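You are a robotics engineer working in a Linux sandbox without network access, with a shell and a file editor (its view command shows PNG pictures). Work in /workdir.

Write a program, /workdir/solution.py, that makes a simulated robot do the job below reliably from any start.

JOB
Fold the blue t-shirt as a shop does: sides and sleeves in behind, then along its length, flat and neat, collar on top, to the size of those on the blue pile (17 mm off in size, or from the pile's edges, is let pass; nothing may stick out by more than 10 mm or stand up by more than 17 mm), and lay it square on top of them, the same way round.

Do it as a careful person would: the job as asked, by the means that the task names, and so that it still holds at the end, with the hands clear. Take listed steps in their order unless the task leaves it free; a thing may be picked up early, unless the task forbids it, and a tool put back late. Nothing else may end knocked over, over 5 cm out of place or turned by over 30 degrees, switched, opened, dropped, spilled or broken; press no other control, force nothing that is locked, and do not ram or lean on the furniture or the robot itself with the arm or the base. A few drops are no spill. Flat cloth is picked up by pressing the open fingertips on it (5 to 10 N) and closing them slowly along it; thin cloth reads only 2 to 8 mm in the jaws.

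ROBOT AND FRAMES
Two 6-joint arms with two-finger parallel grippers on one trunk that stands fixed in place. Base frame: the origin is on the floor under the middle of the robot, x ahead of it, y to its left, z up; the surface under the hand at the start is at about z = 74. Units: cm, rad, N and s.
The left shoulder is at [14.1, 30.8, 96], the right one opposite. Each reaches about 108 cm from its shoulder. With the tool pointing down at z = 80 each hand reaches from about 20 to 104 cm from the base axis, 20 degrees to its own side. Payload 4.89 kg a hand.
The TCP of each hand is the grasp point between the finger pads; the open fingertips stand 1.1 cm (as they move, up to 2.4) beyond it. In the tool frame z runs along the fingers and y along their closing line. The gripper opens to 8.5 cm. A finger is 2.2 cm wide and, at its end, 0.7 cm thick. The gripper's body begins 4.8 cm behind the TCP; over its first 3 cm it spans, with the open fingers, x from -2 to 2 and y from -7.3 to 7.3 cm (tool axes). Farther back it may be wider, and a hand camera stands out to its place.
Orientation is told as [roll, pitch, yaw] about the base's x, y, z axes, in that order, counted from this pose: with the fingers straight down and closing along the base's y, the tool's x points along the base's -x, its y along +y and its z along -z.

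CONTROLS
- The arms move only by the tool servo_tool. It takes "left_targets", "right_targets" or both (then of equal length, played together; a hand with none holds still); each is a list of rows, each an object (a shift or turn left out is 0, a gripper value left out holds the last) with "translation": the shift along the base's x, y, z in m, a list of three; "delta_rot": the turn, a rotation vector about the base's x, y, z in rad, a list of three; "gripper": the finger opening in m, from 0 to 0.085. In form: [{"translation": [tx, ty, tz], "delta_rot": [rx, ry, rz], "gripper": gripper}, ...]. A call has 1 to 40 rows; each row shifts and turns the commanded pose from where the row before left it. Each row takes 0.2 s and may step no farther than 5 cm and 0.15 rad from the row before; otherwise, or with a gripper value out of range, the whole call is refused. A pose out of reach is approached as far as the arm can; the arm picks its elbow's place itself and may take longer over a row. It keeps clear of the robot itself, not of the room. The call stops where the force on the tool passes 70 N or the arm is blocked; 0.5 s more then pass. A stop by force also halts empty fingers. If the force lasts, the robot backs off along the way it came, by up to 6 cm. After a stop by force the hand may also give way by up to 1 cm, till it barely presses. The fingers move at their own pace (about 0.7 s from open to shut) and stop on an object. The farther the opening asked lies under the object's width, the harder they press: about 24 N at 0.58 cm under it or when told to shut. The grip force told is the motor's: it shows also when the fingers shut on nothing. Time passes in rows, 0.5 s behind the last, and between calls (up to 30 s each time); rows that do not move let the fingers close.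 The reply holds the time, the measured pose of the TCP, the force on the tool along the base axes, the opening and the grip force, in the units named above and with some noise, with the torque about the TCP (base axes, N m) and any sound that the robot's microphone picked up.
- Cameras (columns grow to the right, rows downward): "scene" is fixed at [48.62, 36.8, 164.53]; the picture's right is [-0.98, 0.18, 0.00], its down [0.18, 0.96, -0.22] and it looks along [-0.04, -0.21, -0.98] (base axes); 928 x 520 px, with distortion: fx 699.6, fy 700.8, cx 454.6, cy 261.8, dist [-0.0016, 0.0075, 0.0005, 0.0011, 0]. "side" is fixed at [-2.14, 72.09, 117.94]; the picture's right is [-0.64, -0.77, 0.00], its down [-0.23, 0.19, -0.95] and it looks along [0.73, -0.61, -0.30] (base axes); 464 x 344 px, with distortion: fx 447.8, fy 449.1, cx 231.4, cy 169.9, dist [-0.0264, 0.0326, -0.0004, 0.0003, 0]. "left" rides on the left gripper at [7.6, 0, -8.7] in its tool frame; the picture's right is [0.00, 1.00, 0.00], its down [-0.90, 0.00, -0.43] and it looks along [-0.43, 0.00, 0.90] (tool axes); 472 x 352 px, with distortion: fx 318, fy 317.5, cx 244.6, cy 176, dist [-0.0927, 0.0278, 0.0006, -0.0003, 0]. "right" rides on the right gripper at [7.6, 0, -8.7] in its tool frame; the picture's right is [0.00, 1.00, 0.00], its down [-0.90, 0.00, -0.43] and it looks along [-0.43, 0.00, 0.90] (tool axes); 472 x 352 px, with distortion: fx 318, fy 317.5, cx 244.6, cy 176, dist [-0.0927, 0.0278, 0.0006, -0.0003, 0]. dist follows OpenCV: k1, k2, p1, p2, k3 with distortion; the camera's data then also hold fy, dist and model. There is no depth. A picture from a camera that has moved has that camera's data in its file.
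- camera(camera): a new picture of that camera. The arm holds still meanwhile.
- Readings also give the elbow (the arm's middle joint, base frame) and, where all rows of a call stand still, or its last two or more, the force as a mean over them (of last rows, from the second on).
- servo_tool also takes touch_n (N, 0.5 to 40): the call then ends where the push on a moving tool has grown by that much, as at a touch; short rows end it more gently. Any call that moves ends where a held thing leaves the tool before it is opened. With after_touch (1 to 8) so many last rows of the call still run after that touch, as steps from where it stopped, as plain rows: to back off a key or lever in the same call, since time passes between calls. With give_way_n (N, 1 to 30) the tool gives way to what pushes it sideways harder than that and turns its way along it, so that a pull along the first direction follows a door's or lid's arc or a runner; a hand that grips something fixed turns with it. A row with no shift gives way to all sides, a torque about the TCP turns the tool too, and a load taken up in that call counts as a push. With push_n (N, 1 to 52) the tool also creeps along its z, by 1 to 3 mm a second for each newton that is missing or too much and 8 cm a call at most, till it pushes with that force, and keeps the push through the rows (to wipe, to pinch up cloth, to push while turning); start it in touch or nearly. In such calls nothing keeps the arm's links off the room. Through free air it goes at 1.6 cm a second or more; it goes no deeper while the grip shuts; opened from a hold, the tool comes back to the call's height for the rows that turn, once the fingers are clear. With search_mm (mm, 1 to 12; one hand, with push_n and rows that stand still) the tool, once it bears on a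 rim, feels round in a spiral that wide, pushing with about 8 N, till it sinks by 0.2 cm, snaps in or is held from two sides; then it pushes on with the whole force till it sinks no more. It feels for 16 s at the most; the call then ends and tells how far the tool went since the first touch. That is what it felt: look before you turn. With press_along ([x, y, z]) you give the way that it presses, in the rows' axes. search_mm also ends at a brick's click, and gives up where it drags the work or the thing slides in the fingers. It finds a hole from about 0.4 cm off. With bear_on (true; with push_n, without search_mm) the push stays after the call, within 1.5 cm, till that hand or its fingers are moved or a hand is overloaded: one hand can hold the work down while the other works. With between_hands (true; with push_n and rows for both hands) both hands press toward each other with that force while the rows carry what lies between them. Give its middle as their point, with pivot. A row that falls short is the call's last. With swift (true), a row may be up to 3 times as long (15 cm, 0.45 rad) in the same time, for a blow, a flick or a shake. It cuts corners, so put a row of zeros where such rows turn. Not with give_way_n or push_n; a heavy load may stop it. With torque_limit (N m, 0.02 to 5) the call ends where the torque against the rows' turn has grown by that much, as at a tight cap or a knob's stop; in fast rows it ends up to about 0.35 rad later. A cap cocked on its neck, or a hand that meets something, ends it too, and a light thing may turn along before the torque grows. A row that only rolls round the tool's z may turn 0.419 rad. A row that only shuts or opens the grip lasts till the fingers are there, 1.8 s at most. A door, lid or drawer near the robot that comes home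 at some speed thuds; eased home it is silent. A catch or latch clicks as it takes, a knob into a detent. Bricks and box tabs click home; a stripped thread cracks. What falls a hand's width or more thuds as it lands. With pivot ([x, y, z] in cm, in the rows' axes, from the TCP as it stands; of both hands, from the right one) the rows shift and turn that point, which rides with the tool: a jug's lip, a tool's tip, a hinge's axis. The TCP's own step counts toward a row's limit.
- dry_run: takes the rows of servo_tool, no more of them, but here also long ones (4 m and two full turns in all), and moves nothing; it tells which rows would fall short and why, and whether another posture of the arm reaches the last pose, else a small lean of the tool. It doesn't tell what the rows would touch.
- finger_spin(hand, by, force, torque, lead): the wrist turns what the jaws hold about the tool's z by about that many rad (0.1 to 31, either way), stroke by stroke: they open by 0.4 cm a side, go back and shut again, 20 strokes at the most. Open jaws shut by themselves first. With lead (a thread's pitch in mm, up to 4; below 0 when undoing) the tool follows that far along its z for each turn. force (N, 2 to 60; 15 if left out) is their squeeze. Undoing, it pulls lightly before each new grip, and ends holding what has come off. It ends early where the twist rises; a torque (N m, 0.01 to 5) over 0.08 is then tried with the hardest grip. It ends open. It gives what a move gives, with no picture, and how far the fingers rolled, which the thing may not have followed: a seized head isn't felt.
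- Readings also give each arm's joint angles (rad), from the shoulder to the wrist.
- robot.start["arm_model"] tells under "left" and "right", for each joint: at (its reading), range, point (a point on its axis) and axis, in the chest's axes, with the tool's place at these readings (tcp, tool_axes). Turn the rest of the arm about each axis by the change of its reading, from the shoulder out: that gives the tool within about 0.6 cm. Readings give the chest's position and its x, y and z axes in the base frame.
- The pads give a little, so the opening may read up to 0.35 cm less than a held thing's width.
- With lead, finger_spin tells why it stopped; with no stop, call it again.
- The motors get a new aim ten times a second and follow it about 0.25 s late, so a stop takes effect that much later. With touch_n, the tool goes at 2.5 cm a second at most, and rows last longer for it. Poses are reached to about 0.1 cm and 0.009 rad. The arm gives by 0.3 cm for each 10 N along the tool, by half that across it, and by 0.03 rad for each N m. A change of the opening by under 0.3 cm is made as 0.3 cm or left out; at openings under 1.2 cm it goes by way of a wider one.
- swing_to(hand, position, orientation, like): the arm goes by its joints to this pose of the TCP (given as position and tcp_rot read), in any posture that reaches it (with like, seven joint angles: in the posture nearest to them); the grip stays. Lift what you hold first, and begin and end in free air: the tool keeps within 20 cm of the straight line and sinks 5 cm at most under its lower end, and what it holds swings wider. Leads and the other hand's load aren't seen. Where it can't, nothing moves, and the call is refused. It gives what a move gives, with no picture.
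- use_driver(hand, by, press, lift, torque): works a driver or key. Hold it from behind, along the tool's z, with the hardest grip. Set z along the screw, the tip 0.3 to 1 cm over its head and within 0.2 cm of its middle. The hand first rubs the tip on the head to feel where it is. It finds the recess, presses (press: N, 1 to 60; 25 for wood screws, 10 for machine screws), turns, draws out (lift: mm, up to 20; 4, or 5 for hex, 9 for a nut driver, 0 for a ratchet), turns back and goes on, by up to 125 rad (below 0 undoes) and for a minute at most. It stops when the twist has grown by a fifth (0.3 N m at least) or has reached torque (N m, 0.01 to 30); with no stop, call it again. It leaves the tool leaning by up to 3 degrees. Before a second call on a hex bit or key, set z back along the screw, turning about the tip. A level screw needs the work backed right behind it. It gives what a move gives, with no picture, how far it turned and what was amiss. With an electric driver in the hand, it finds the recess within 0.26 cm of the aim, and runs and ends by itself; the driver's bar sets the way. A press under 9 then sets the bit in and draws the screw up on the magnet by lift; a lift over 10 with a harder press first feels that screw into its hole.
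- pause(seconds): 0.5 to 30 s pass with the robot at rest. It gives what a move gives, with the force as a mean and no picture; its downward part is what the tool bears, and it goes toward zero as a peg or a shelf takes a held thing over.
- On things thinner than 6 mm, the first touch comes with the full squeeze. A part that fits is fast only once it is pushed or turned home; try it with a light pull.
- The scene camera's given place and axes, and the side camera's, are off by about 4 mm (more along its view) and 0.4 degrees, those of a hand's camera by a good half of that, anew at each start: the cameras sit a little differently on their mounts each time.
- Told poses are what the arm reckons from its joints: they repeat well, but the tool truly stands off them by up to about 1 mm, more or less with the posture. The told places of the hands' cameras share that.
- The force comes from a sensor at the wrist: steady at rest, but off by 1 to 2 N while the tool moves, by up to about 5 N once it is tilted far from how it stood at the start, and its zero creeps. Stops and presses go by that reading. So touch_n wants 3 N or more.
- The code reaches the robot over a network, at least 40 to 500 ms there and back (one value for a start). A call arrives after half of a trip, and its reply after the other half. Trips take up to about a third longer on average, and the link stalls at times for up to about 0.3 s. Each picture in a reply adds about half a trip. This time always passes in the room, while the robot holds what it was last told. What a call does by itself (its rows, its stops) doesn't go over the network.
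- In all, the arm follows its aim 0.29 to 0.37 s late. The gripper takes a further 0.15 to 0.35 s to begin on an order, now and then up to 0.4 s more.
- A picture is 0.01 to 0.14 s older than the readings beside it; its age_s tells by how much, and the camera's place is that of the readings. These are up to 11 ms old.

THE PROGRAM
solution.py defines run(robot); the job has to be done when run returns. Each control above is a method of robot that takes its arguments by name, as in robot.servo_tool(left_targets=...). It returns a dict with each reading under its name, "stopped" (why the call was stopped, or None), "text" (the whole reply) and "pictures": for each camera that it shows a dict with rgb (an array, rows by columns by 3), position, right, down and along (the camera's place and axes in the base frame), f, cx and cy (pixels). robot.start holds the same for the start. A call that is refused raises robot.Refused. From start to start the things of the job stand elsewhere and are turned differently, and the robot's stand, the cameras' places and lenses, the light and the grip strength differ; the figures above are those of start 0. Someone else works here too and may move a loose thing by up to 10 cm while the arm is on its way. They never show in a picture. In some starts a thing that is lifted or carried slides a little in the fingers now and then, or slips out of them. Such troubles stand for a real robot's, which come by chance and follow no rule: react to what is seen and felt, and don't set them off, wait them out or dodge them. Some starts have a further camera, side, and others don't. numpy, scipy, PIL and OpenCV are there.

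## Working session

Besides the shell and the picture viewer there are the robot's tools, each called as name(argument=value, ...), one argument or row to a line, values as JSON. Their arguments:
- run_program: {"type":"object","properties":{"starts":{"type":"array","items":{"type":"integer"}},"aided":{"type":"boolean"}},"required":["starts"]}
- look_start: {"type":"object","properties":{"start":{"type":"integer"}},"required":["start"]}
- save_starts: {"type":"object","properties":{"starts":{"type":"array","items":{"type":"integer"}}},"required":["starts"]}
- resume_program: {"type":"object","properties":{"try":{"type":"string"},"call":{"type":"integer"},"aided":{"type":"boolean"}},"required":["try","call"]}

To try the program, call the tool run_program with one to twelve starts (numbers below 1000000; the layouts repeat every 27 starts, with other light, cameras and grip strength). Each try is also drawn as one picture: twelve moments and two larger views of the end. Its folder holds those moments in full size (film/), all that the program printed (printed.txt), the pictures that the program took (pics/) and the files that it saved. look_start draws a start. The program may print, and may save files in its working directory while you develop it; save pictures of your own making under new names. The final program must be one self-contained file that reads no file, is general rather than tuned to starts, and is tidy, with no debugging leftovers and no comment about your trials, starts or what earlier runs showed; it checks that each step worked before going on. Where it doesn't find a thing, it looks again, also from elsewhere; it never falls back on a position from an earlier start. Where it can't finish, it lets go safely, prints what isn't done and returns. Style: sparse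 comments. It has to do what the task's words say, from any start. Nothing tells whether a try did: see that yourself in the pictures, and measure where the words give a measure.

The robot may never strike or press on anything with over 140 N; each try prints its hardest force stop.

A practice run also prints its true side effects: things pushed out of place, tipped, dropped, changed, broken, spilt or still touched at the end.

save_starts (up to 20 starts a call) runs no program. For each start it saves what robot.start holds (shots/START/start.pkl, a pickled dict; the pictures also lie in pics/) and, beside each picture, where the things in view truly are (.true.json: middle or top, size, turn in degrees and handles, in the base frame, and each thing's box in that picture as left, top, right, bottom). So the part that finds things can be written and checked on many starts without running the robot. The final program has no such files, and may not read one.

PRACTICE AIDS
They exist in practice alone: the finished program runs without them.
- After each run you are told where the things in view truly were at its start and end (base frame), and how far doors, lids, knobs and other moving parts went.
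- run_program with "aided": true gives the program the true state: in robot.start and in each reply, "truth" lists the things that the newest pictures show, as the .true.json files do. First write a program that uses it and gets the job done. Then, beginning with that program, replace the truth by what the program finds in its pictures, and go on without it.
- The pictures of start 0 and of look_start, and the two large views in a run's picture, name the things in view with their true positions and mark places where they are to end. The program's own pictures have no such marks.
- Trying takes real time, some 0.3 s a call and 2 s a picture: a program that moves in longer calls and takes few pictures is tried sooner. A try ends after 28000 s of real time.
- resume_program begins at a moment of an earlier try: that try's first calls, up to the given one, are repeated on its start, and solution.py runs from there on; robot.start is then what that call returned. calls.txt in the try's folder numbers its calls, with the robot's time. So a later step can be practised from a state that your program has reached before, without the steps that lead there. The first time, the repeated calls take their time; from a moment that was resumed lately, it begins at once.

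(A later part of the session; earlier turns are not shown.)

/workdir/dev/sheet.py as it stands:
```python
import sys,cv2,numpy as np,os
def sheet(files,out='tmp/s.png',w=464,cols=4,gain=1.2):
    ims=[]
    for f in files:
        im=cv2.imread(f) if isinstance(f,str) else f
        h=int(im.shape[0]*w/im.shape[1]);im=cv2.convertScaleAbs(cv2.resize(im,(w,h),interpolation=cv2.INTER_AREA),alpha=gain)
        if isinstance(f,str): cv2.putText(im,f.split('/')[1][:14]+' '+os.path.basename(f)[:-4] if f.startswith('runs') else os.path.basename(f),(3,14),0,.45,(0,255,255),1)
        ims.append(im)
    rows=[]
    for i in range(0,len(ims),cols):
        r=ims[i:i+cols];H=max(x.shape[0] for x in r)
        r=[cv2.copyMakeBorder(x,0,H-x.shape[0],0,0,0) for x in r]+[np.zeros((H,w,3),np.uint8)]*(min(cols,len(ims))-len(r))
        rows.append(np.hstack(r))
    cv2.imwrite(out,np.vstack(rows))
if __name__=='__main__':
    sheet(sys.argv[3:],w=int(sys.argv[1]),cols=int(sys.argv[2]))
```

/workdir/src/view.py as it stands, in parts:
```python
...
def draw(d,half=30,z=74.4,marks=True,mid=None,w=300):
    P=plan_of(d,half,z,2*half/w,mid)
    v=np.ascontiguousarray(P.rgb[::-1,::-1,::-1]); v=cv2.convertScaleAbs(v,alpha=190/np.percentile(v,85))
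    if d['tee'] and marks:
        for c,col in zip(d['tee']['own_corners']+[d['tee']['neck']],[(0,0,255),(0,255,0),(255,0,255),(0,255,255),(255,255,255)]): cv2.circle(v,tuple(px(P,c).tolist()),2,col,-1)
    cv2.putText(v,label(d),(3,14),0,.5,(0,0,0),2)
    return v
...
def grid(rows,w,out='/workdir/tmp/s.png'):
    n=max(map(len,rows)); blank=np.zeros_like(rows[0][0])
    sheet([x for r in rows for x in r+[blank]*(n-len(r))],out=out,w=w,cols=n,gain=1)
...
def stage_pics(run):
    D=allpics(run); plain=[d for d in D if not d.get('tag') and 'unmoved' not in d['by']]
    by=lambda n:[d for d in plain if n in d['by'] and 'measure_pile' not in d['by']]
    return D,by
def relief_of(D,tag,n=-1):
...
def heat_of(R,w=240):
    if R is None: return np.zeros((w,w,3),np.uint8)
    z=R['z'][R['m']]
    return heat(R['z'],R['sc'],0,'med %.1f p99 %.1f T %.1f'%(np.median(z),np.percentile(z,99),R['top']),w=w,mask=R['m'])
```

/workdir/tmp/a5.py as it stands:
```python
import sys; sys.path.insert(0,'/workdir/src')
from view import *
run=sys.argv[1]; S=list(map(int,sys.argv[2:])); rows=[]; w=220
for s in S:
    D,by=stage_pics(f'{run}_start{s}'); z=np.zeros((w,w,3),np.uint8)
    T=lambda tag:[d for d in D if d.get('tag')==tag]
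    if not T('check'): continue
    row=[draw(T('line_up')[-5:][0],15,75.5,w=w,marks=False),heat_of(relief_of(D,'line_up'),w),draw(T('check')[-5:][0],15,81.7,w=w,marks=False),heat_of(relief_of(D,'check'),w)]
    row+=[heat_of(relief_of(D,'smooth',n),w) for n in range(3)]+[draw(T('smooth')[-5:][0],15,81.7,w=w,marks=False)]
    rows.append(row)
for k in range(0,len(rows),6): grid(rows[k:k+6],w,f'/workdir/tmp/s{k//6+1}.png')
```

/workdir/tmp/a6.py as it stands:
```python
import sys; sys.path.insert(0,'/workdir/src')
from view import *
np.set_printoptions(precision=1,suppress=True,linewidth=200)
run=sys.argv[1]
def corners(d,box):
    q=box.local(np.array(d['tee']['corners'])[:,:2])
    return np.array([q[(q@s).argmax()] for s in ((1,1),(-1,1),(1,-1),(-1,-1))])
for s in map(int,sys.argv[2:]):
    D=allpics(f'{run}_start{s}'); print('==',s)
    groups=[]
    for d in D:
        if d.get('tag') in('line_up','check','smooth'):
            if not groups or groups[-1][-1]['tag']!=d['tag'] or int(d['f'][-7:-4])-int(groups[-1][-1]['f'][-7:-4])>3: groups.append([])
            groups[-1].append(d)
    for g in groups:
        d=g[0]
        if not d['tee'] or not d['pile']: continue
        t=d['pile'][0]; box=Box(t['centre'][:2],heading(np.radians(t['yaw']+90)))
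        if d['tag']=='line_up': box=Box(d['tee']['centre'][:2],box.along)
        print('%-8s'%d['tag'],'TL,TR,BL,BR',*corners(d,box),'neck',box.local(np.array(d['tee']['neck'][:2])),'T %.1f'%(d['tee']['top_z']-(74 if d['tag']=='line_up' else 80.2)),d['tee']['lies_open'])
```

```bash
cd /workdir; for s in 123 108 111 115 120 122 125 128 113 109 118 129; do echo "=== $s"; grep -E "layout|again|trouble|strip|package|on pile|take off" runs/020_start$s/log.txt | cut -c1-170; done; python3 tmp/a6.py 020 123 108 111 115 120 122 125 128 113 109
```

```text
=== 123
[  21] layout 15 {'DRAG.lean': 0.15, 'DRAG.turn': 0.085, 'ORDER': 'X'}
[1135] strip [65.46, -15.42] 5.48 17.31 42.95
[1316] package [50.26, -17.09] -172.55 17.45 23.13 [0.42, -2.61] 0.86 1.14
[1457] package [41.91, -7.33] -12.65 18.08 23.09 [0.14, -2.56] 0.88 0.94
[1541] package [38.39, -4.49] -7.98 18.02 23.05 [0.23, -2.59] 0.88 0.98
[1713] on pile [0.08, 0.52] 3.37 18.81 21.68 [0.82, 0.64] 1.18 [-9.54, -10.87] [10.32, 11.49]
[1838] on pile [0.32, 0.33] 4.15 19.4 21.91 [1.22, 0.54] 1.6 [-9.56, -11.05] [10.73, 11.47]
[1912] on pile [0.12, 0.35] 4.23 19.41 21.91 [0.98, 0.51] 1.21 [-9.82, -11.19] [10.35, 11.47]
[1999] on pile [0.02, 0.37] 3.82 19.41 21.94 [0.93, 0.54] 1.2 [-9.84, -11.19] [10.33, 11.49]
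[2035] on pile [0.03, 0.37] 3.77 19.41 21.94 [0.93, 0.52] 1.2 [-9.85, -11.19] [10.33, 11.47]
=== 108
[  19] layout 0 {'DRAG.lean': 0.15, 'DRAG.turn': 0.085, 'ORDER': 'Y'}
[1274] strip [60.39, 1.49] -0.61 17.4 43.63
[1436] package [46.03, 1.63] 179.65 17.3 22.84 [-0.1, -3.62] 0.93 0.41
[1599] package [47.54, 17.82] 2.09 17.42 23.08 [-0.19, -3.55] 0.92 0.31
[1720] package [52.32, 51.91] 2.41 17.42 23.07 [-0.11, -3.6] 0.92 0.23
[1893] on pile [-0.24, 0.71] 0.46 18.38 22.7 [-0.01, 0.6] 0.83 [-9.82, -10.67] [9.43, 11.99]
[1975] on pile [-0.34, 0.6] 0.03 18.22 22.53 [-0.13, 0.58] 0.9 [-9.97, -10.71] [9.23, 11.77]
[2105] on pile [-0.37, 0.54] -0.06 18.25 22.67 [-0.19, 0.55] 0.92 [-10.0, -10.9] [9.26, 11.77]
[2172] on pile [-0.29, 0.53] -0.33 18.14 22.73 [-0.09, 0.54] 0.9 [-9.97, -10.98] [9.11, 11.77]
[2209] on pile [-0.31, 0.53] -0.22 18.12 22.71 [-0.1, 0.54] 0.9 [-9.97, -10.97] [9.11, 11.77]
=== 111
[  16] layout 3 {'DRAG.lean': 0.15, 'DRAG.turn': 0.085, 'ORDER': 'Y'}
[1296] strip [56.26, 0.0] -4.04 17.45 42.93
[1458] package [41.43, 0.9] 174.01 17.7 23.17 [1.08, -2.35] 0.93 0.15
[1601] package [41.93, 16.96] -28.42 17.57 22.95 [0.78, -2.21] 0.93 0.38
[1701] package [44.19, 43.11] -27.43 17.74 22.95 [0.8, -2.33] 0.94 0.3
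[1889] on pile [0.24, 0.31] 0.85 17.99 22.47 [0.48, 0.48] 0.79 [-9.03, -11.01] [9.84, 11.52]
[1963] on pile [0.17, 0.2] 0.91 17.95 22.47 [0.39, 0.36] 0.62 [-9.09, -11.11] [9.67, 11.42]
[2125] on pile [0.12, 0.01] 1.14 18.66 22.44 [0.32, 0.16] 0.89 [-9.35, -11.17] [9.94, 11.24]
[2196] on pile [0.07, 0.02] 0.7 18.4 22.5 [0.33, 0.15] 0.54 [-9.23, -11.23] [9.59, 11.24]
[2232] on pile [0.07, 0.02] 0.74 18.44 22.49 [0.31, 0.14] 0.54 [-9.23, -11.23] [9.59, 11.24]
=== 115
[  17] layout 7 {'DRAG.lean': 0.15, 'DRAG.turn': 0.085, 'ORDER': 'X'}
[1226] strip [58.94, 0.26] -0.06 17.2 43.71
[1396] package [44.77, 0.42] 179.53 17.4 23.36 [-0.31, -3.19] 0.91 0.47
[1547] package [48.37, 16.48] 15.91 17.67 23.55 [-0.26, -3.05] 0.9 0.5
[1662] package [59.72, 59.27] 14.06 17.69 23.29 [-0.36, -2.96] 0.91 0.44
[1864] on pile [0.16, -0.08] -1.93 18.67 22.16 [0.76, 0.11] 0.68 [-9.59, -11.55] [9.83, 10.77]
[1989] on pile [0.38, 0.02] -2.13 19.15 22.39 [0.9, 0.1] 1.25 [-9.66, -11.62] [10.4, 11.21]
[2075] on pile [0.36, -0.02] -2.08 19.03 22.44 [0.9, 0.04] 1.25 [-9.59, -11.62] [10.4, 11.15]
[2154] on pile [0.3, -0.02] -2.24 18.77 22.47 [0.87, 0.05] 1.19 [-9.57, -11.68] [10.33, 11.15]
[2193] on pile [0.33, -0.08] -2.19 18.67 22.33 [0.9, 0.06] 1.19 [-9.57, -11.62] [10.33, 11.15]
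=== 120
[  17] layout 12 {'ORDER': 'X'}
[1146] strip [56.31, 1.02] 1.2 17.01 43.83
[1319] package [41.55, 0.66] -177.09 17.44 23.12 [1.05, -3.12] 0.93 0.26
[1466] package [42.78, 17.58] -30.82 17.59 22.84 [0.78, -3.09] 0.94 0.22
[1557] package [46.16, 42.96] -26.14 17.55 22.76 [0.86, -3.1] 0.94 0.13
[1739] on pile [0.31, 0.49] -1.27 18.42 22.26 [1.05, 0.78] 1.08 [-9.64, -10.77] [10.19, 11.45]
[1865] on pile [0.55, 0.36] -0.88 19.07 22.49 [1.2, 0.6] 1.48 [-9.71, -11.0] [10.59, 11.45]
[1948] on pile [0.34, 0.52] -0.54 18.97 22.65 [0.94, 0.65] 1.22 [-9.78, -10.88] [10.33, 11.71]
[2045] on pile [0.31, 0.53] -0.69 18.81 22.64 [0.98, 0.68] 0.97 [-9.78, -10.88] [10.07, 11.71]
[2083] on pile [0.28, 0.55] -0.8 18.81 22.61 [0.95, 0.66] 0.94 [-9.83, -10.91] [10.05, 11.71]
=== 122
[  21] layout 14 {'ORDER': 'Y'}
[1271] strip [56.53, 1.27] 0.53 17.2 43.95
[1449] package [41.95, 0.97] -178.95 17.21 23.24 [0.67, -3.35] 0.94 0.29
[1625] package [46.95, 15.75] 19.66 17.29 22.89 [0.68, -3.12] 0.94 0.38
[1731] package [60.36, 50.55] 20.35 17.25 22.91 [0.73, -3.06] 0.93 0.45
[1909] on pile [0.17, 0.6] 0.41 17.6 22.33 [0.93, 0.68] 0.96 [-9.18, -10.61] [10.14, 11.69]
[1986] on pile [0.17, 0.6] 0.21 17.65 22.34 [0.95, 0.7] 0.79 [-9.18, -10.61] [9.97, 11.69]
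[2126] on pile [0.48, 0.61] 0.09 18.4 22.52 [0.9, 0.6] 1.15 [-9.18, -10.88] [10.32, 11.78]
[2192] on pile [0.43, 0.62] -0.13 18.31 22.54 [0.89, 0.61] 0.88 [-9.08, -10.88] [10.06, 11.78]
[2225] on pile [0.43, 0.61] 0.03 18.22 22.53 [0.89, 0.59] 0.88 [-9.07, -10.88] [10.06, 11.78]
=== 125
[  19] layout 17 {'ORDER': 'X'}
[1205] strip [68.55, -2.23] 0.7 17.01 43.46
[1395] package [54.08, -2.52] -178.65 17.41 22.45 [-0.19, -3.11] 0.93 0.19
[1552] package [56.08, 4.92] -3.69 17.45 23.02 [-0.23, -3.32] 0.92 0.42
[1637] package [57.28, 10.01] 0.18 17.3 23.18 [-0.15, -3.31] 0.92 0.64
[1831] on pile [0.14, 0.86] 1.0 18.36 22.56 [0.69, 0.88] 0.96 [-9.61, -10.42] [9.94, 12.1]
[1959] on pile [0.46, 0.75] -0.25 18.83 22.58 [1.06, 0.77] 1.23 [-9.61, -10.61] [10.35, 11.93]
[2061] on pile [0.32, 0.75] -1.18 18.78 22.66 [0.98, 0.71] 1.04 [-9.78, -10.7] [10.15, 11.91]
[2149] on pile [0.22, 0.76] -1.69 18.57 22.65 [0.93, 0.72] 0.86 [-9.78, -10.7] [9.98, 11.88]
[2192] on pile [0.23, 0.76] -1.64 18.58 22.67 [0.95, 0.72] 0.88 [-9.78, -10.72] [10.0, 11.91]
=== 128
[  19] layout 20 {'ORDER': 'Y'}
[1267] strip [57.99, 3.1] 2.27 17.72 43.4
[1407] package [44.18, 2.87] -178.06 19.02 22.92 [0.15, -2.97] 0.92 0.51
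[1545] package [44.44, 18.86] -10.15 18.89 23.26 [0.04, -2.79] 0.91 0.39
[1664] package [44.99, 54.29] -9.45 18.88 22.95 [0.03, -2.8] 0.92 0.35
[1840] on pile [0.02, 0.74] 2.78 19.0 21.8 [0.12, 1.05] 1.36 [-9.74, -10.22] [10.47, 11.83]
[1929] on pile [-0.05, 0.69] 3.03 19.01 21.86 [0.07, 1.08] 1.32 [-9.75, -10.22] [10.43, 11.83]
[2067] on pile [0.04, 0.63] 3.38 19.61 21.88 [0.03, 0.91] 1.55 [-9.95, -10.35] [10.66, 11.83]
[2147] on pile [0.04, 0.61] 2.83 19.2 22.23 [0.06, 0.87] 1.33 [-9.73, -10.42] [10.44, 11.83]
[2183] on pile [0.04, 0.61] 2.83 19.21 22.23 [0.06, 0.87] 1.33 [-9.74, -10.42] [10.44, 11.83]
=== 113
[  23] layout 1 {'DRAG.lean': 0.15, 'DRAG.turn': 0.085, 'ORDER': 'X', 'TEST': 'off'}
[1302] strip [58.71, 3.53] 6.68 17.22 43.42
[1469] package [44.16, 1.93] -174.14 17.3 22.93 [0.51, -2.63] 0.93 0.21
[1626] package [53.53, 14.22] 14.78 17.37 22.86 [0.48, -2.38] 0.93 0.2
[1734] package [75.91, 44.08] 14.59 17.25 22.71 [0.39, -2.22] 0.94 0.26
[1951] on pile [-0.01, 0.39] -1.16 18.86 22.41 [0.4, 0.41] 0.5 [-9.63, -10.91] [9.48, 11.39]
[2106] on pile [-0.04, 0.23] -0.2 18.95 22.68 [0.14, 0.16] 0.69 [-9.82, -11.14] [9.69, 11.45]
[2175] on pile [-0.8, 0.37] 0.04 18.7 22.72 [-0.64, 0.29] 1.35 [-10.48, -11.02] [8.92, 11.63]
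[2241] on pile [-0.78, 0.39] -0.2 18.64 22.73 [-0.6, 0.25] 1.36 [-10.49, -11.02] [8.87, 11.63]
[2275] take off False True
[2484] again: test
=== 109
[  19] layout 1 {'DRAG.lean': 0.15, 'DRAG.turn': 0.085, 'ORDER': 'X', 'TEST': 'off'}
[1379] strip [67.54, -0.49] 0.43 17.5 42.45
[1537] package [53.88, -0.27] -179.64 18.0 21.62 [0.49, -3.62] 0.94 0.28
[1693] package [60.51, 14.43] -5.04 17.87 21.83 [0.26, -3.78] 0.92 0.24
[1804] package [71.26, 42.11] -4.19 17.86 21.86 [0.35, -3.75] 0.93 0.21
[2007] on pile [0.05, 0.33] 0.22 18.21 22.07 [0.58, 0.48] 0.63 [-9.29, -10.71] [9.73, 11.25]
[2136] on pile [0.2, 0.35] 0.89 18.82 22.11 [0.33, 0.36] 1.02 [-9.31, -10.91] [10.13, 11.25]
[2197] on pile [-0.25, 0.23] 0.42 18.61 21.89 [-0.09, 0.3] 0.79 [-9.89, -10.92] [9.54, 11.05]
[2266] on pile [-0.21, 0.34] 0.61 18.41 22.09 [-0.06, 0.3] 0.79 [-9.89, -10.91] [9.54, 11.25]
[2294] take off False True
[2600] again: test
=== 118
[  31] layout 10 {'ORDER': 'X', 'TEST': 'slip'}
[1200] trouble the shirt slipped from the fingers or the arm was stopped
[1957] strip [60.15, -0.08] 3.85 17.45 42.33
[2144] package [45.55, -0.91] -173.93 17.9 22.8 [-0.41, -2.27] 0.91 0.26
[2242] package [50.23, 13.89] -10.54 17.93 22.82 [-0.64, -2.26] 0.91 0.29
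[2320] package [60.37, 47.93] -3.78 17.85 22.72 [-0.66, -2.19] 0.92 0.24
[2553] take off True True
[2753] again: test slip
=== 129
[  18] layout 21 {'ORDER': 'Y'}
[1433] strip [58.23, -3.39] 6.36 17.34 41.77
[1592] package [42.02, -5.05] -171.36 18.02 25.4 [-0.4, -2.51] 0.9 0.47
[1592] again: the folded shirt isn't of the pile's size and shape
[1870] trouble the shirt slipped from the fingers or the arm was stopped
== 123
line_up  TL,TR,BL,BR [ 9.5 10.2] [-7.9 11.1] [ 8.5 -9.8] [ -8.6 -11.1] neck [ 1.3 11.8] T 4.7 0.28
check    TL,TR,BL,BR [9.  7.5] [-7.1 11.4] [ 7.1 -8.2] [-10.  -10.9] neck [0.9 9. ] T 4.8 0.27
smooth   TL,TR,BL,BR [9.2 7.7] [-7.3 11.3] [ 7.5 -8.6] [ -9.7 -11.1] neck [1.2 9. ] T 4.4 0.28
smooth   TL,TR,BL,BR [9.3 7.5] [-7.1 11.4] [ 7.4 -8.7] [ -9.8 -11. ] neck [1.3 9. ] T 4.4 0.28
smooth   TL,TR,BL,BR [9.3 7.3] [-7.1 11.4] [ 7.4 -8.7] [ -9.8 -11. ] neck [1.2 9. ] T 4.4 0.28
== 108
line_up  TL,TR,BL,BR [ 8.1 10.5] [-9.   9.9] [ 9.3 -9.4] [ -8.4 -10.5] neck [-0.9 11.9] T 3.7 0.26
check    TL,TR,BL,BR [9.3 8.3] [-8.2 10.4] [  6.8 -10.3] [-10.7 -10.2] neck [ 0.2 10.8] T 3.8 0.27
smooth   TL,TR,BL,BR [9.3 8.3] [-8.3 10.2] [  6.9 -10.3] [-10.6 -10.2] neck [ 0.2 10.9] T 3.8 0.27
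smooth   TL,TR,BL,BR [9.5 8.5] [-8.3 10.2] [  7.  -10.9] [-10.5 -10.5] neck [ 0.2 10.9] T 3.3 0.28
smooth   TL,TR,BL,BR [9.2 8.5] [-8.3 10.2] [  7.  -10.9] [-10.4 -10.6] neck [ 0.2 10.9] T 3.3 0.28
== 111
line_up  TL,TR,BL,BR [ 8.  10.3] [-9.8 10.7] [ 8.9 -9.8] [-8.7 -9.7] neck [-1.6 12.3] T 3.5 0.28
check    TL,TR,BL,BR [9.3 8.1] [-9.2 10.6] [  8.5 -10.7] [-9.4 -9.9] neck [-0.5 11.4] T 4.3 0.28
smooth   TL,TR,BL,BR [9.3 8.1] [-9.1 10.7] [  8.5 -10.6] [-9.3 -9.8] neck [-0.4 11.4] T 4.2 0.28
smooth   TL,TR,BL,BR [9.5 8.3] [-9.4 10.4] [  8.4 -11.2] [ -9.7 -10.3] neck [-0.6 11.2] T 3.6 0.29
smooth   TL,TR,BL,BR [8.7 9.1] [-9.4 10.5] [  8.4 -11.2] [ -9.7 -10.3] neck [-0.6 11.2] T 3.7 0.29
== 115
line_up  TL,TR,BL,BR [ 7.6 10.9] [-9.1 10.5] [ 9.  -9.7] [ -8.1 -10.6] neck [-0.8 11.6] T 3.6 0.27
check    TL,TR,BL,BR [9.3 8.4] [-9.2  9.8] [  8.1 -10. ] [ -9.2 -11.3] neck [ 0.4 10. ] T 4.4 0.28
smooth   TL,TR,BL,BR [9.5 9. ] [-9.2  9.8] [  8.3 -10.3] [ -8.9 -11.6] neck [ 0.4 10.3] T 3.7 0.29
smooth   TL,TR,BL,BR [9.5 9. ] [-9.2  9.8] [  8.3 -10.3] [ -8.9 -11.6] neck [ 0.4 10.2] T 3.7 0.29
smooth   TL,TR,BL,BR [9.1 8.8] [-9.2  9.8] [  8.  -10.5] [ -8.9 -11.6] neck [ 0.4 10.3] T 3.8 0.29
== 120
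line_up  TL,TR,BL,BR [ 7.2 11.4] [-9.5 10.5] [ 8.8 -9.1] [ -8.  -10.4] neck [-0.7 12.1] T 3.7 0.27
check    TL,TR,BL,BR [9.3 7.8] [-8.2 11.2] [  7.7 -10.4] [ -9.5 -10.5] neck [ 1.2 10.2] T 4.8 0.28
smooth   TL,TR,BL,BR [9.4 8.1] [-8.6 10.6] [  8.  -10.9] [ -9.4 -10.8] neck [ 1.2 10.5] T 4.3 0.29
smooth   TL,TR,BL,BR [9.5 8.1] [-8.5 10.7] [  7.9 -11. ] [ -9.4 -10.8] neck [ 1.3 10.5] T 4.2 0.29
smooth   TL,TR,BL,BR [9.3 8.2] [-8.5 10.7] [  7.9 -11. ] [ -9.4 -10.8] neck [ 1.2 10.6] T 4.2 0.29
== 122
line_up  TL,TR,BL,BR [ 7.6 11.4] [-9.6 10.3] [ 9.5 -9.3] [ -7.7 -10.7] neck [-1.4 11.7] T 3.3 0.27
check    TL,TR,BL,BR [10.4  8. ] [-7.9 11.2] [  8.5 -10.4] [ -8.8 -10.3] neck [ 1.3 10.5] T 4.5 0.27
smooth   TL,TR,BL,BR [9.5 8.7] [-7.9 11.2] [  8.5 -10.4] [ -8.8 -10.3] neck [ 1.3 10.5] T 4.4 0.27
smooth   TL,TR,BL,BR [10.3  8.4] [-8.1 11.1] [  8.4 -10.7] [ -8.7 -10.7] neck [ 1.2 10.7] T 3.8 0.28
smooth   TL,TR,BL,BR [10.   8.5] [-8.1 11.1] [  8.4 -10.7] [ -8.7 -10.7] neck [ 1.2 10.7] T 3.7 0.28
== 125
line_up  TL,TR,BL,BR [ 7.8 10.8] [-10.1  10.3] [ 9.1 -8.6] [ -7.9 -11. ] neck [-1.3 11.5] T 3.7 0.27
check    TL,TR,BL,BR [9.9 8.3] [-7.1 11.5] [ 7.9 -9.9] [-9.5 -9.9] neck [1.  9.3] T 4.5 0.27
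smooth   TL,TR,BL,BR [10.   8.5] [-7.1 11.5] [  8.2 -10.2] [ -9.2 -10.3] neck [1. 9.] T 3.9 0.27
smooth   TL,TR,BL,BR [9.2 9.2] [-7.2 11.4] [  8.3 -10.1] [ -9.1 -10.4] neck [0.9 9.1] T 3.9 0.27
smooth   TL,TR,BL,BR [9.1 9.3] [-7.2 11.4] [  8.2 -10.2] [ -9.1 -10.5] neck [0.8 9.1] T 3.9 0.27
== 128
line_up  TL,TR,BL,BR [ 8.  10.6] [-10.9   9.8] [ 9.8 -8.8] [ -8.3 -10.8] neck [-3.5 11.5] T 3.7 0.28
check    TL,TR,BL,BR [10.4  7.8] [-9.5 11.5] [ 8.2 -9.8] [-10.2  -9.7] neck [-1. 11.] T 4.1 0.28
smooth   TL,TR,BL,BR [9.8 7.9] [-9.6 11.4] [ 8.2 -9.8] [-10.2  -9.7] neck [-1.1 11. ] T 4.0 0.28
smooth   TL,TR,BL,BR [10.   8.3] [-9.7 11.4] [  8.3 -10.3] [-10.2  -9.9] neck [-1. 11.] T 3.8 0.29
smooth   TL,TR,BL,BR [9.2 8.5] [-9.6 11.3] [  8.2 -10.3] [-10.1  -9.9] neck [-1.1 11.1] T 3.9 0.29
== 113
line_up  TL,TR,BL,BR [ 7.7 11.1] [-9.1 11.4] [ 9.2 -9.3] [-8.1 -9.8] neck [-1.3 11.5] T 3.8 0.27
check    TL,TR,BL,BR [8.3 8.9] [-9.8 11.1] [  6.7 -10.6] [-10.3  -9.6] neck [-1.4 10.1] T 4.5 0.27
smooth   TL,TR,BL,BR [8.3 9.4] [-10.1  10.9] [  6.9 -11.2] [-10.6 -10.8] neck [-1.3 10.3] T 3.8 0.29
smooth   TL,TR,BL,BR [8.3 9.4] [-10.1  10.7] [  6.9 -11.3] [-10.6 -10.8] neck [-1.3 10.2] T 3.8 0.29
smooth   TL,TR,BL,BR [8.3 9.4] [-10.   10.6] [  6.9 -11.3] [-10.6 -10.6] neck [-1.3 10.2] T 3.8 0.29
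== 109
line_up  TL,TR,BL,BR [ 8.1 10.4] [-8.7  9.7] [ 9.1 -9.1] [ -7.9 -10.7] neck [-2.2 10.9] T 3.6 0.26
check    TL,TR,BL,BR [9.1 8.2] [-8.7  9.6] [ 7.9 -9.7] [ -9.2 -10.3] neck [-1.4 10.7] T 4.0 0.27
smooth   TL,TR,BL,BR [9.2 8.5] [-8.6  9.9] [  7.6 -10.5] [ -9.7 -10.1] neck [-1.6 10.7] T 3.6 0.27
smooth   TL,TR,BL,BR [9.2 8.4] [-8.6  9.9] [  7.7 -10.5] [ -9.7 -10.1] neck [-1.6 10.7] T 3.5 0.28
smooth   TL,TR,BL,BR [9.2 8.3] [-8.3 10. ] [  7.5 -10.7] [ -9.9 -10. ] neck [-1.4 10.8] T 3.6 0.27
```

```bash
cd /workdir; sed -i "s/if not T('check'): continue/if len(T('smooth'))<15: continue/" tmp/a5.py; python3 tmp/a5.py 020 123 115 120 125 113 109 108 111 122 128
```

```text
(no output)
```

View /workdir/tmp/s1.png

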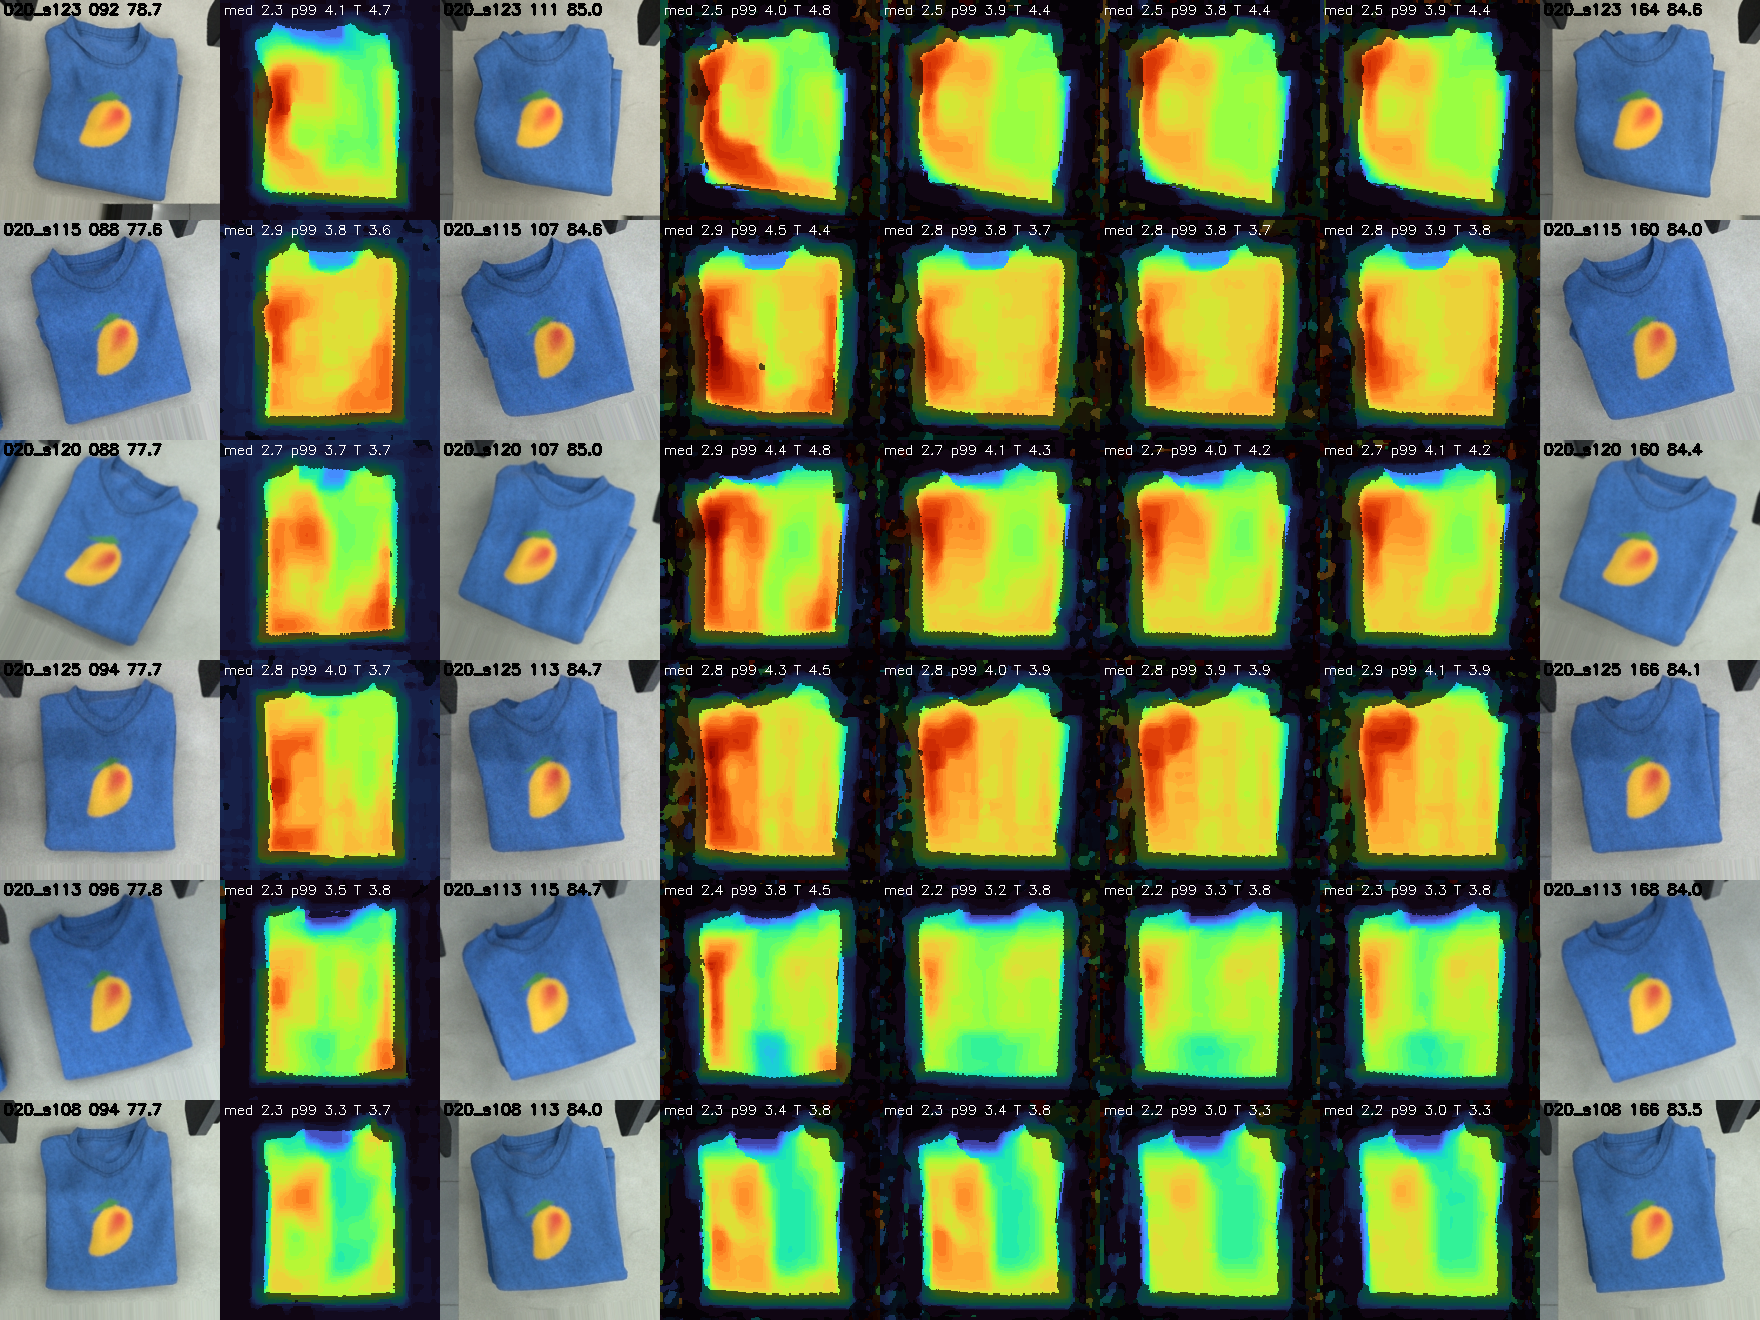

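View /workdir/tmp/s2.png

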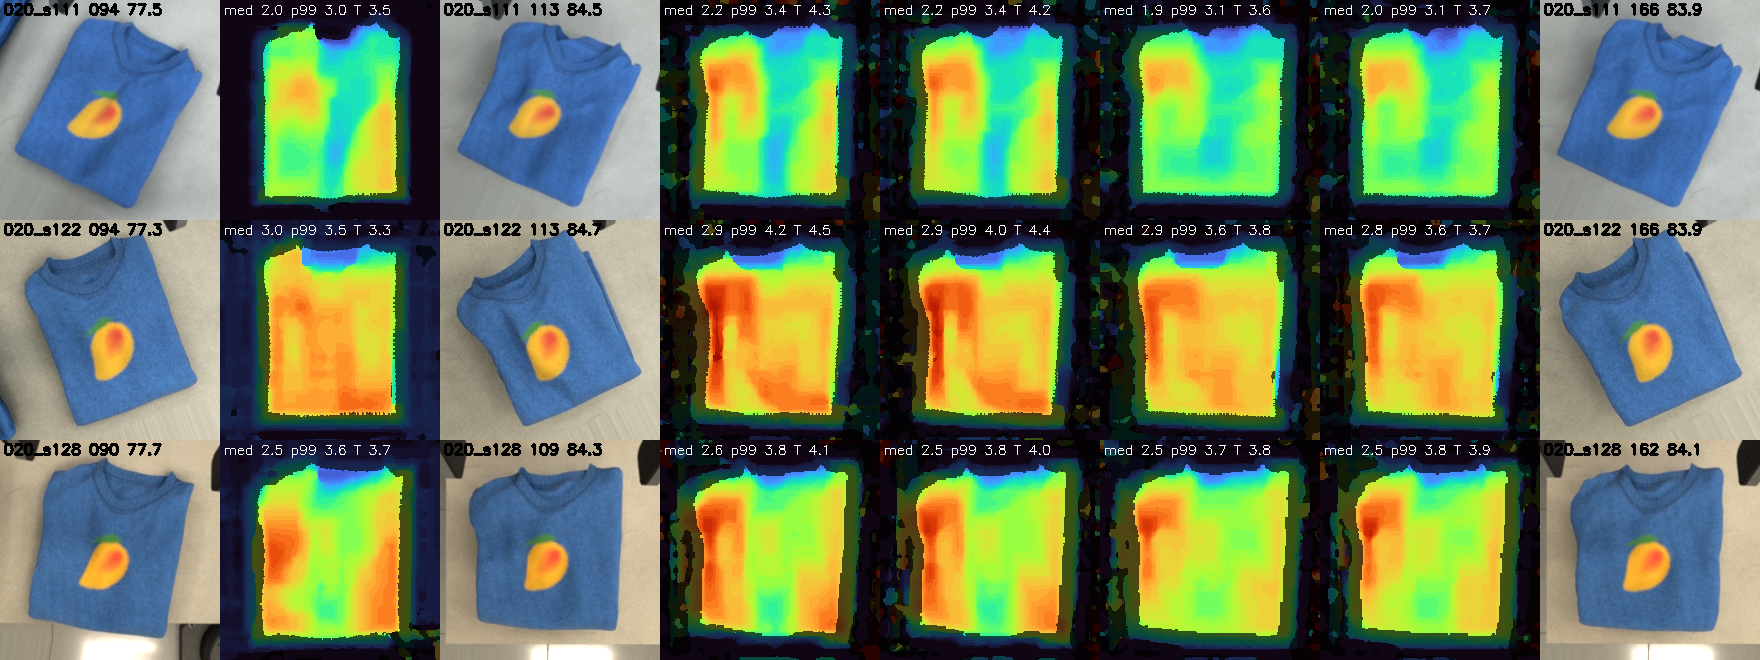

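```bash
cd /workdir; cat > tmp/a9.py <<'EOF'
import sys; sys.path.insert(0,'/workdir/src')
from view import *
run=sys.argv[1]; S=list(map(int,sys.argv[2:])); rows=[]; w=300
for s in S:
    D,by=stage_pics(f'{run}_start{s}'); z=np.zeros((w,w,3),np.uint8)
    F=by('fold_side'); first=int(F[0]['f'][-7:-4]); pre=[d for d in by('spread') if int(d['f'][-7:-4])<first][-1]
    F=[d for d in F if not any(int(x['f'][-7:-4])>first and int(x['f'][-7:-4])<int(d['f'][-7:-4]) for x in by('spread'))]
    P=by('folded')
    rows.append([draw(pre,27,w=w),draw(F[0],25,w=w,marks=False),draw(F[-1],23,w=w,marks=False),heat_of(relief_of(D,'fold_sides',0),w),draw(P[0],15,75.5,w=w,marks=False) if P else z,heat_of(relief_of(D,'line_up',0),w)])
for k in range(0,len(rows),5): grid(rows[k:k+5],w,f'/workdir/tmp/s{k//5+1}.png')
EOF
python3 tmp/a9.py 020 123 129 115 120 125 128 122 108 111 113; grep -v "^\[....\] #" runs/020_start123/log.txt | cut -c1-200 | sed -n 4,32p;  grep -v "^\[....\] #" runs/020_start129/log.txt | cut -c1-200 | sed -n 4,70p
```

```text
[  21] layout 15 {'DRAG.lean': 0.15, 'DRAG.turn': 0.085, 'ORDER': 'X'}
[  25] spread 0 331.24 [] 0 None 13.95
[  31] changed 0.04 2114
[ 191] span 27.18 1 False
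[ 336] spread 1 1127.4 [0.9, 0.82, 0.82] 0.9 None 23.53
[ 336] flat? [5.95, 5.76, 4.52, 3.88, 3.37, 2.98, 2.45] 41.74 [0.82, 0.87, 0.92, 0.98, 0.91, 0.83] [17.52, 20.41] 1127.4
[ 342] changed 0.01 2377
[ 352] stretch 27.47 29.11 3.07 True
[ 399] spread 2 1174.2 [0.94, 0.84, 0.81] 0.94 None 23.21
[ 399] flat? [3.02, 3.2, 3.11, 2.75, 2.49, 2.3, 1.14] 41.1 [0.8, 0.84, 0.89, 0.97, 0.92, 0.85] [19.23, 19.79] 1174.2
[ 405] changed 0.02 2138
[ 568] span 29.13 -1 True
[ 732] spread 3 1381.44 [0.97, 0.82, 0.8] 0.97 None 19.93
[ 732] flat? [0.98, 0.78, 0.78, 0.78, 0.78, 0.58, 0.58] 42.42 [0.91, 0.95, 0.99, 0.99, 0.96, 0.93] [21.6, 23.07] 1381.44
[ 739] changed 0.06 2377
[ 748] stretch 31.37 31.48 1.11 True
[ 779] spread 4 1390.28 [0.95, 0.82, 0.82] 0.95 None 19.93
[ 779] flat? [0.98, 0.38, -0.22, -0.02, -0.22, -0.42, -0.02] 42.26 [0.91, 0.94, 0.97, 0.99, 0.96, 0.92] [21.65, 23.22] 1390.28
[ 779] beyond 1 [6.85, 12.55]
[ 786] changed 0.02 2076
[ 943] kept [0.21, 0.41, 0.68]
[ 943] beyond 1 [-0.75, -0.06]
[ 943] first crease 0.04 -0.53
[ 943] beyond -1 [7.17, 15.67]
[ 950] changed 0.01 2061
[1124] kept [0.24, 1.04, 0.02]
[1124] beyond -1 [0.12, -0.43]
[1135] relief fold_sides
[1135] strip [65.46, -15.42] 5.48 17.31 42.95
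[  18] layout 21 {'ORDER': 'Y'}
[  23] spread 0 336.16 [] 0 None 18.19
[  29] changed 0.06 2112
[ 306] span 28.3 1 False
[ 430] spread 1 1158.48 [0.89, 0.84, 0.81] 0.89 None 11.45
[ 430] flat? [5.26, 4.72, 4.0, 3.38, 2.93, 2.39, 2.13] 42.06 [0.82, 0.87, 0.92, 0.99, 0.95, 0.83] [19.74, 20.8] 1158.48
[ 436] changed 0.05 2377
[ 446] stretch 27.88 29.54 2.86 True
[ 484] spread 2 1183.36 [0.91, 0.82, 0.81] 0.91 None 11.01
[ 484] flat? [4.18, 2.93, 2.66, 2.39, 1.86, 1.4, 1.05] 41.32 [0.81, 0.87, 0.92, 0.97, 0.9, 0.8] [19.82, 22.11] 1183.36
[ 490] changed 0.04 2154
[ 690] span 27.2 -1 True
[ 828] spread 3 1393.4 [0.98, 0.78, 0.72] 0.98 None 10.05
[ 828] flat? [2.19, 1.99, 1.79, 1.39, 1.19, 0.79, 0.39] 41.34 [0.93, 0.96, 0.96, 0.96, 0.98, 0.94] [24.19, 23.02] 1393.4
[ 834] changed 0.05 2377
[ 844] stretch 30.41 31.36 1.6 True
[ 879] spread 4 1397.24 [0.94, 0.74] 0.94 None 10.0
[ 879] flat? [2.0, 1.8, 1.6, 0.8, 0.4, 0.2, 0.2] 41.17 [0.92, 0.96, 0.95, 0.96, 0.97, 0.94] [24.09, 23.12] 1397.24
[ 886] changed 0.05 2173
[1018] span 28.32 -1 True
[1182] spread 5 1400.48 [0.96, 0.78, 0.72] 0.96 None 8.25
[1182] flat? [0.98, 0.58, 0.38, 0.18, 0.38, -0.02, 0.18] 41.03 [0.93, 0.96, 0.95, 0.96, 0.97, 0.94] [24.4, 20.67] 1400.48
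[1182] beyond 1 [6.93, 15.11]
[1188] changed 0.03 2068
[1312] kept [0.42, -0.18, 0.73]
[1312] beyond 1 [-1.3, -0.11]
[1312] first crease 0.05 -1.28
[1312] beyond -1 [6.6, 11.21]
[1319] changed 0.04 2069
[1419] kept [-0.01, 0.79, 0.02]
[1419] beyond -1 [0.57, -0.21]
[1433] relief fold_sides
[1433] strip [58.23, -3.39] 6.36 17.34 41.77
[1439] changed 0.02 2377
[1592] package [42.02, -5.05] -171.36 18.02 25.4 [-0.4, -2.51] 0.9 0.47
[1592] again: the folded shirt isn't of the pile's size and shape
[1596] spread 0 436.16 [] 0 [44.46, -4.33] -0.13
[1596] slide right -0.02 [42.63, -4.86] [59.05, -4.04] 0.0
[1686] spread 1 438.56 [] 0 [60.88, -3.84] 16.45
[1693] changed 0.04 2147
[1870] trouble the shirt slipped from the fingers or the arm was stopped
[1883] spread 2 393.84 [] 0 [57.76, -1.58] 16.25
[1891] changed 0.04 2140
[2143] span 27.27 1 False
[2238] spread 3 651.48 [0.79, 0.68] 0.79 None 24.45
[2244] changed 0.04 2143
[2329] span 38.78 1 False
[2406] spread 4 947.96 [0.8, 0.73, 0.67] 0.8 [66.71, -1.22] 20.33
[2413] changed 0.05 2131
[2592] span 22.24 1 False
[2753] spread 5 1286.76 [0.81, 0.74, 0.72] 0.81 None 13.11
[2762] changed 0.04 2138
[2824] span 30.41 1 True
[2902] spread 6 1273.48 [0.79, 0.76, 0.68] 0.79 None 13.05
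[2908] changed 0.04 2124
```

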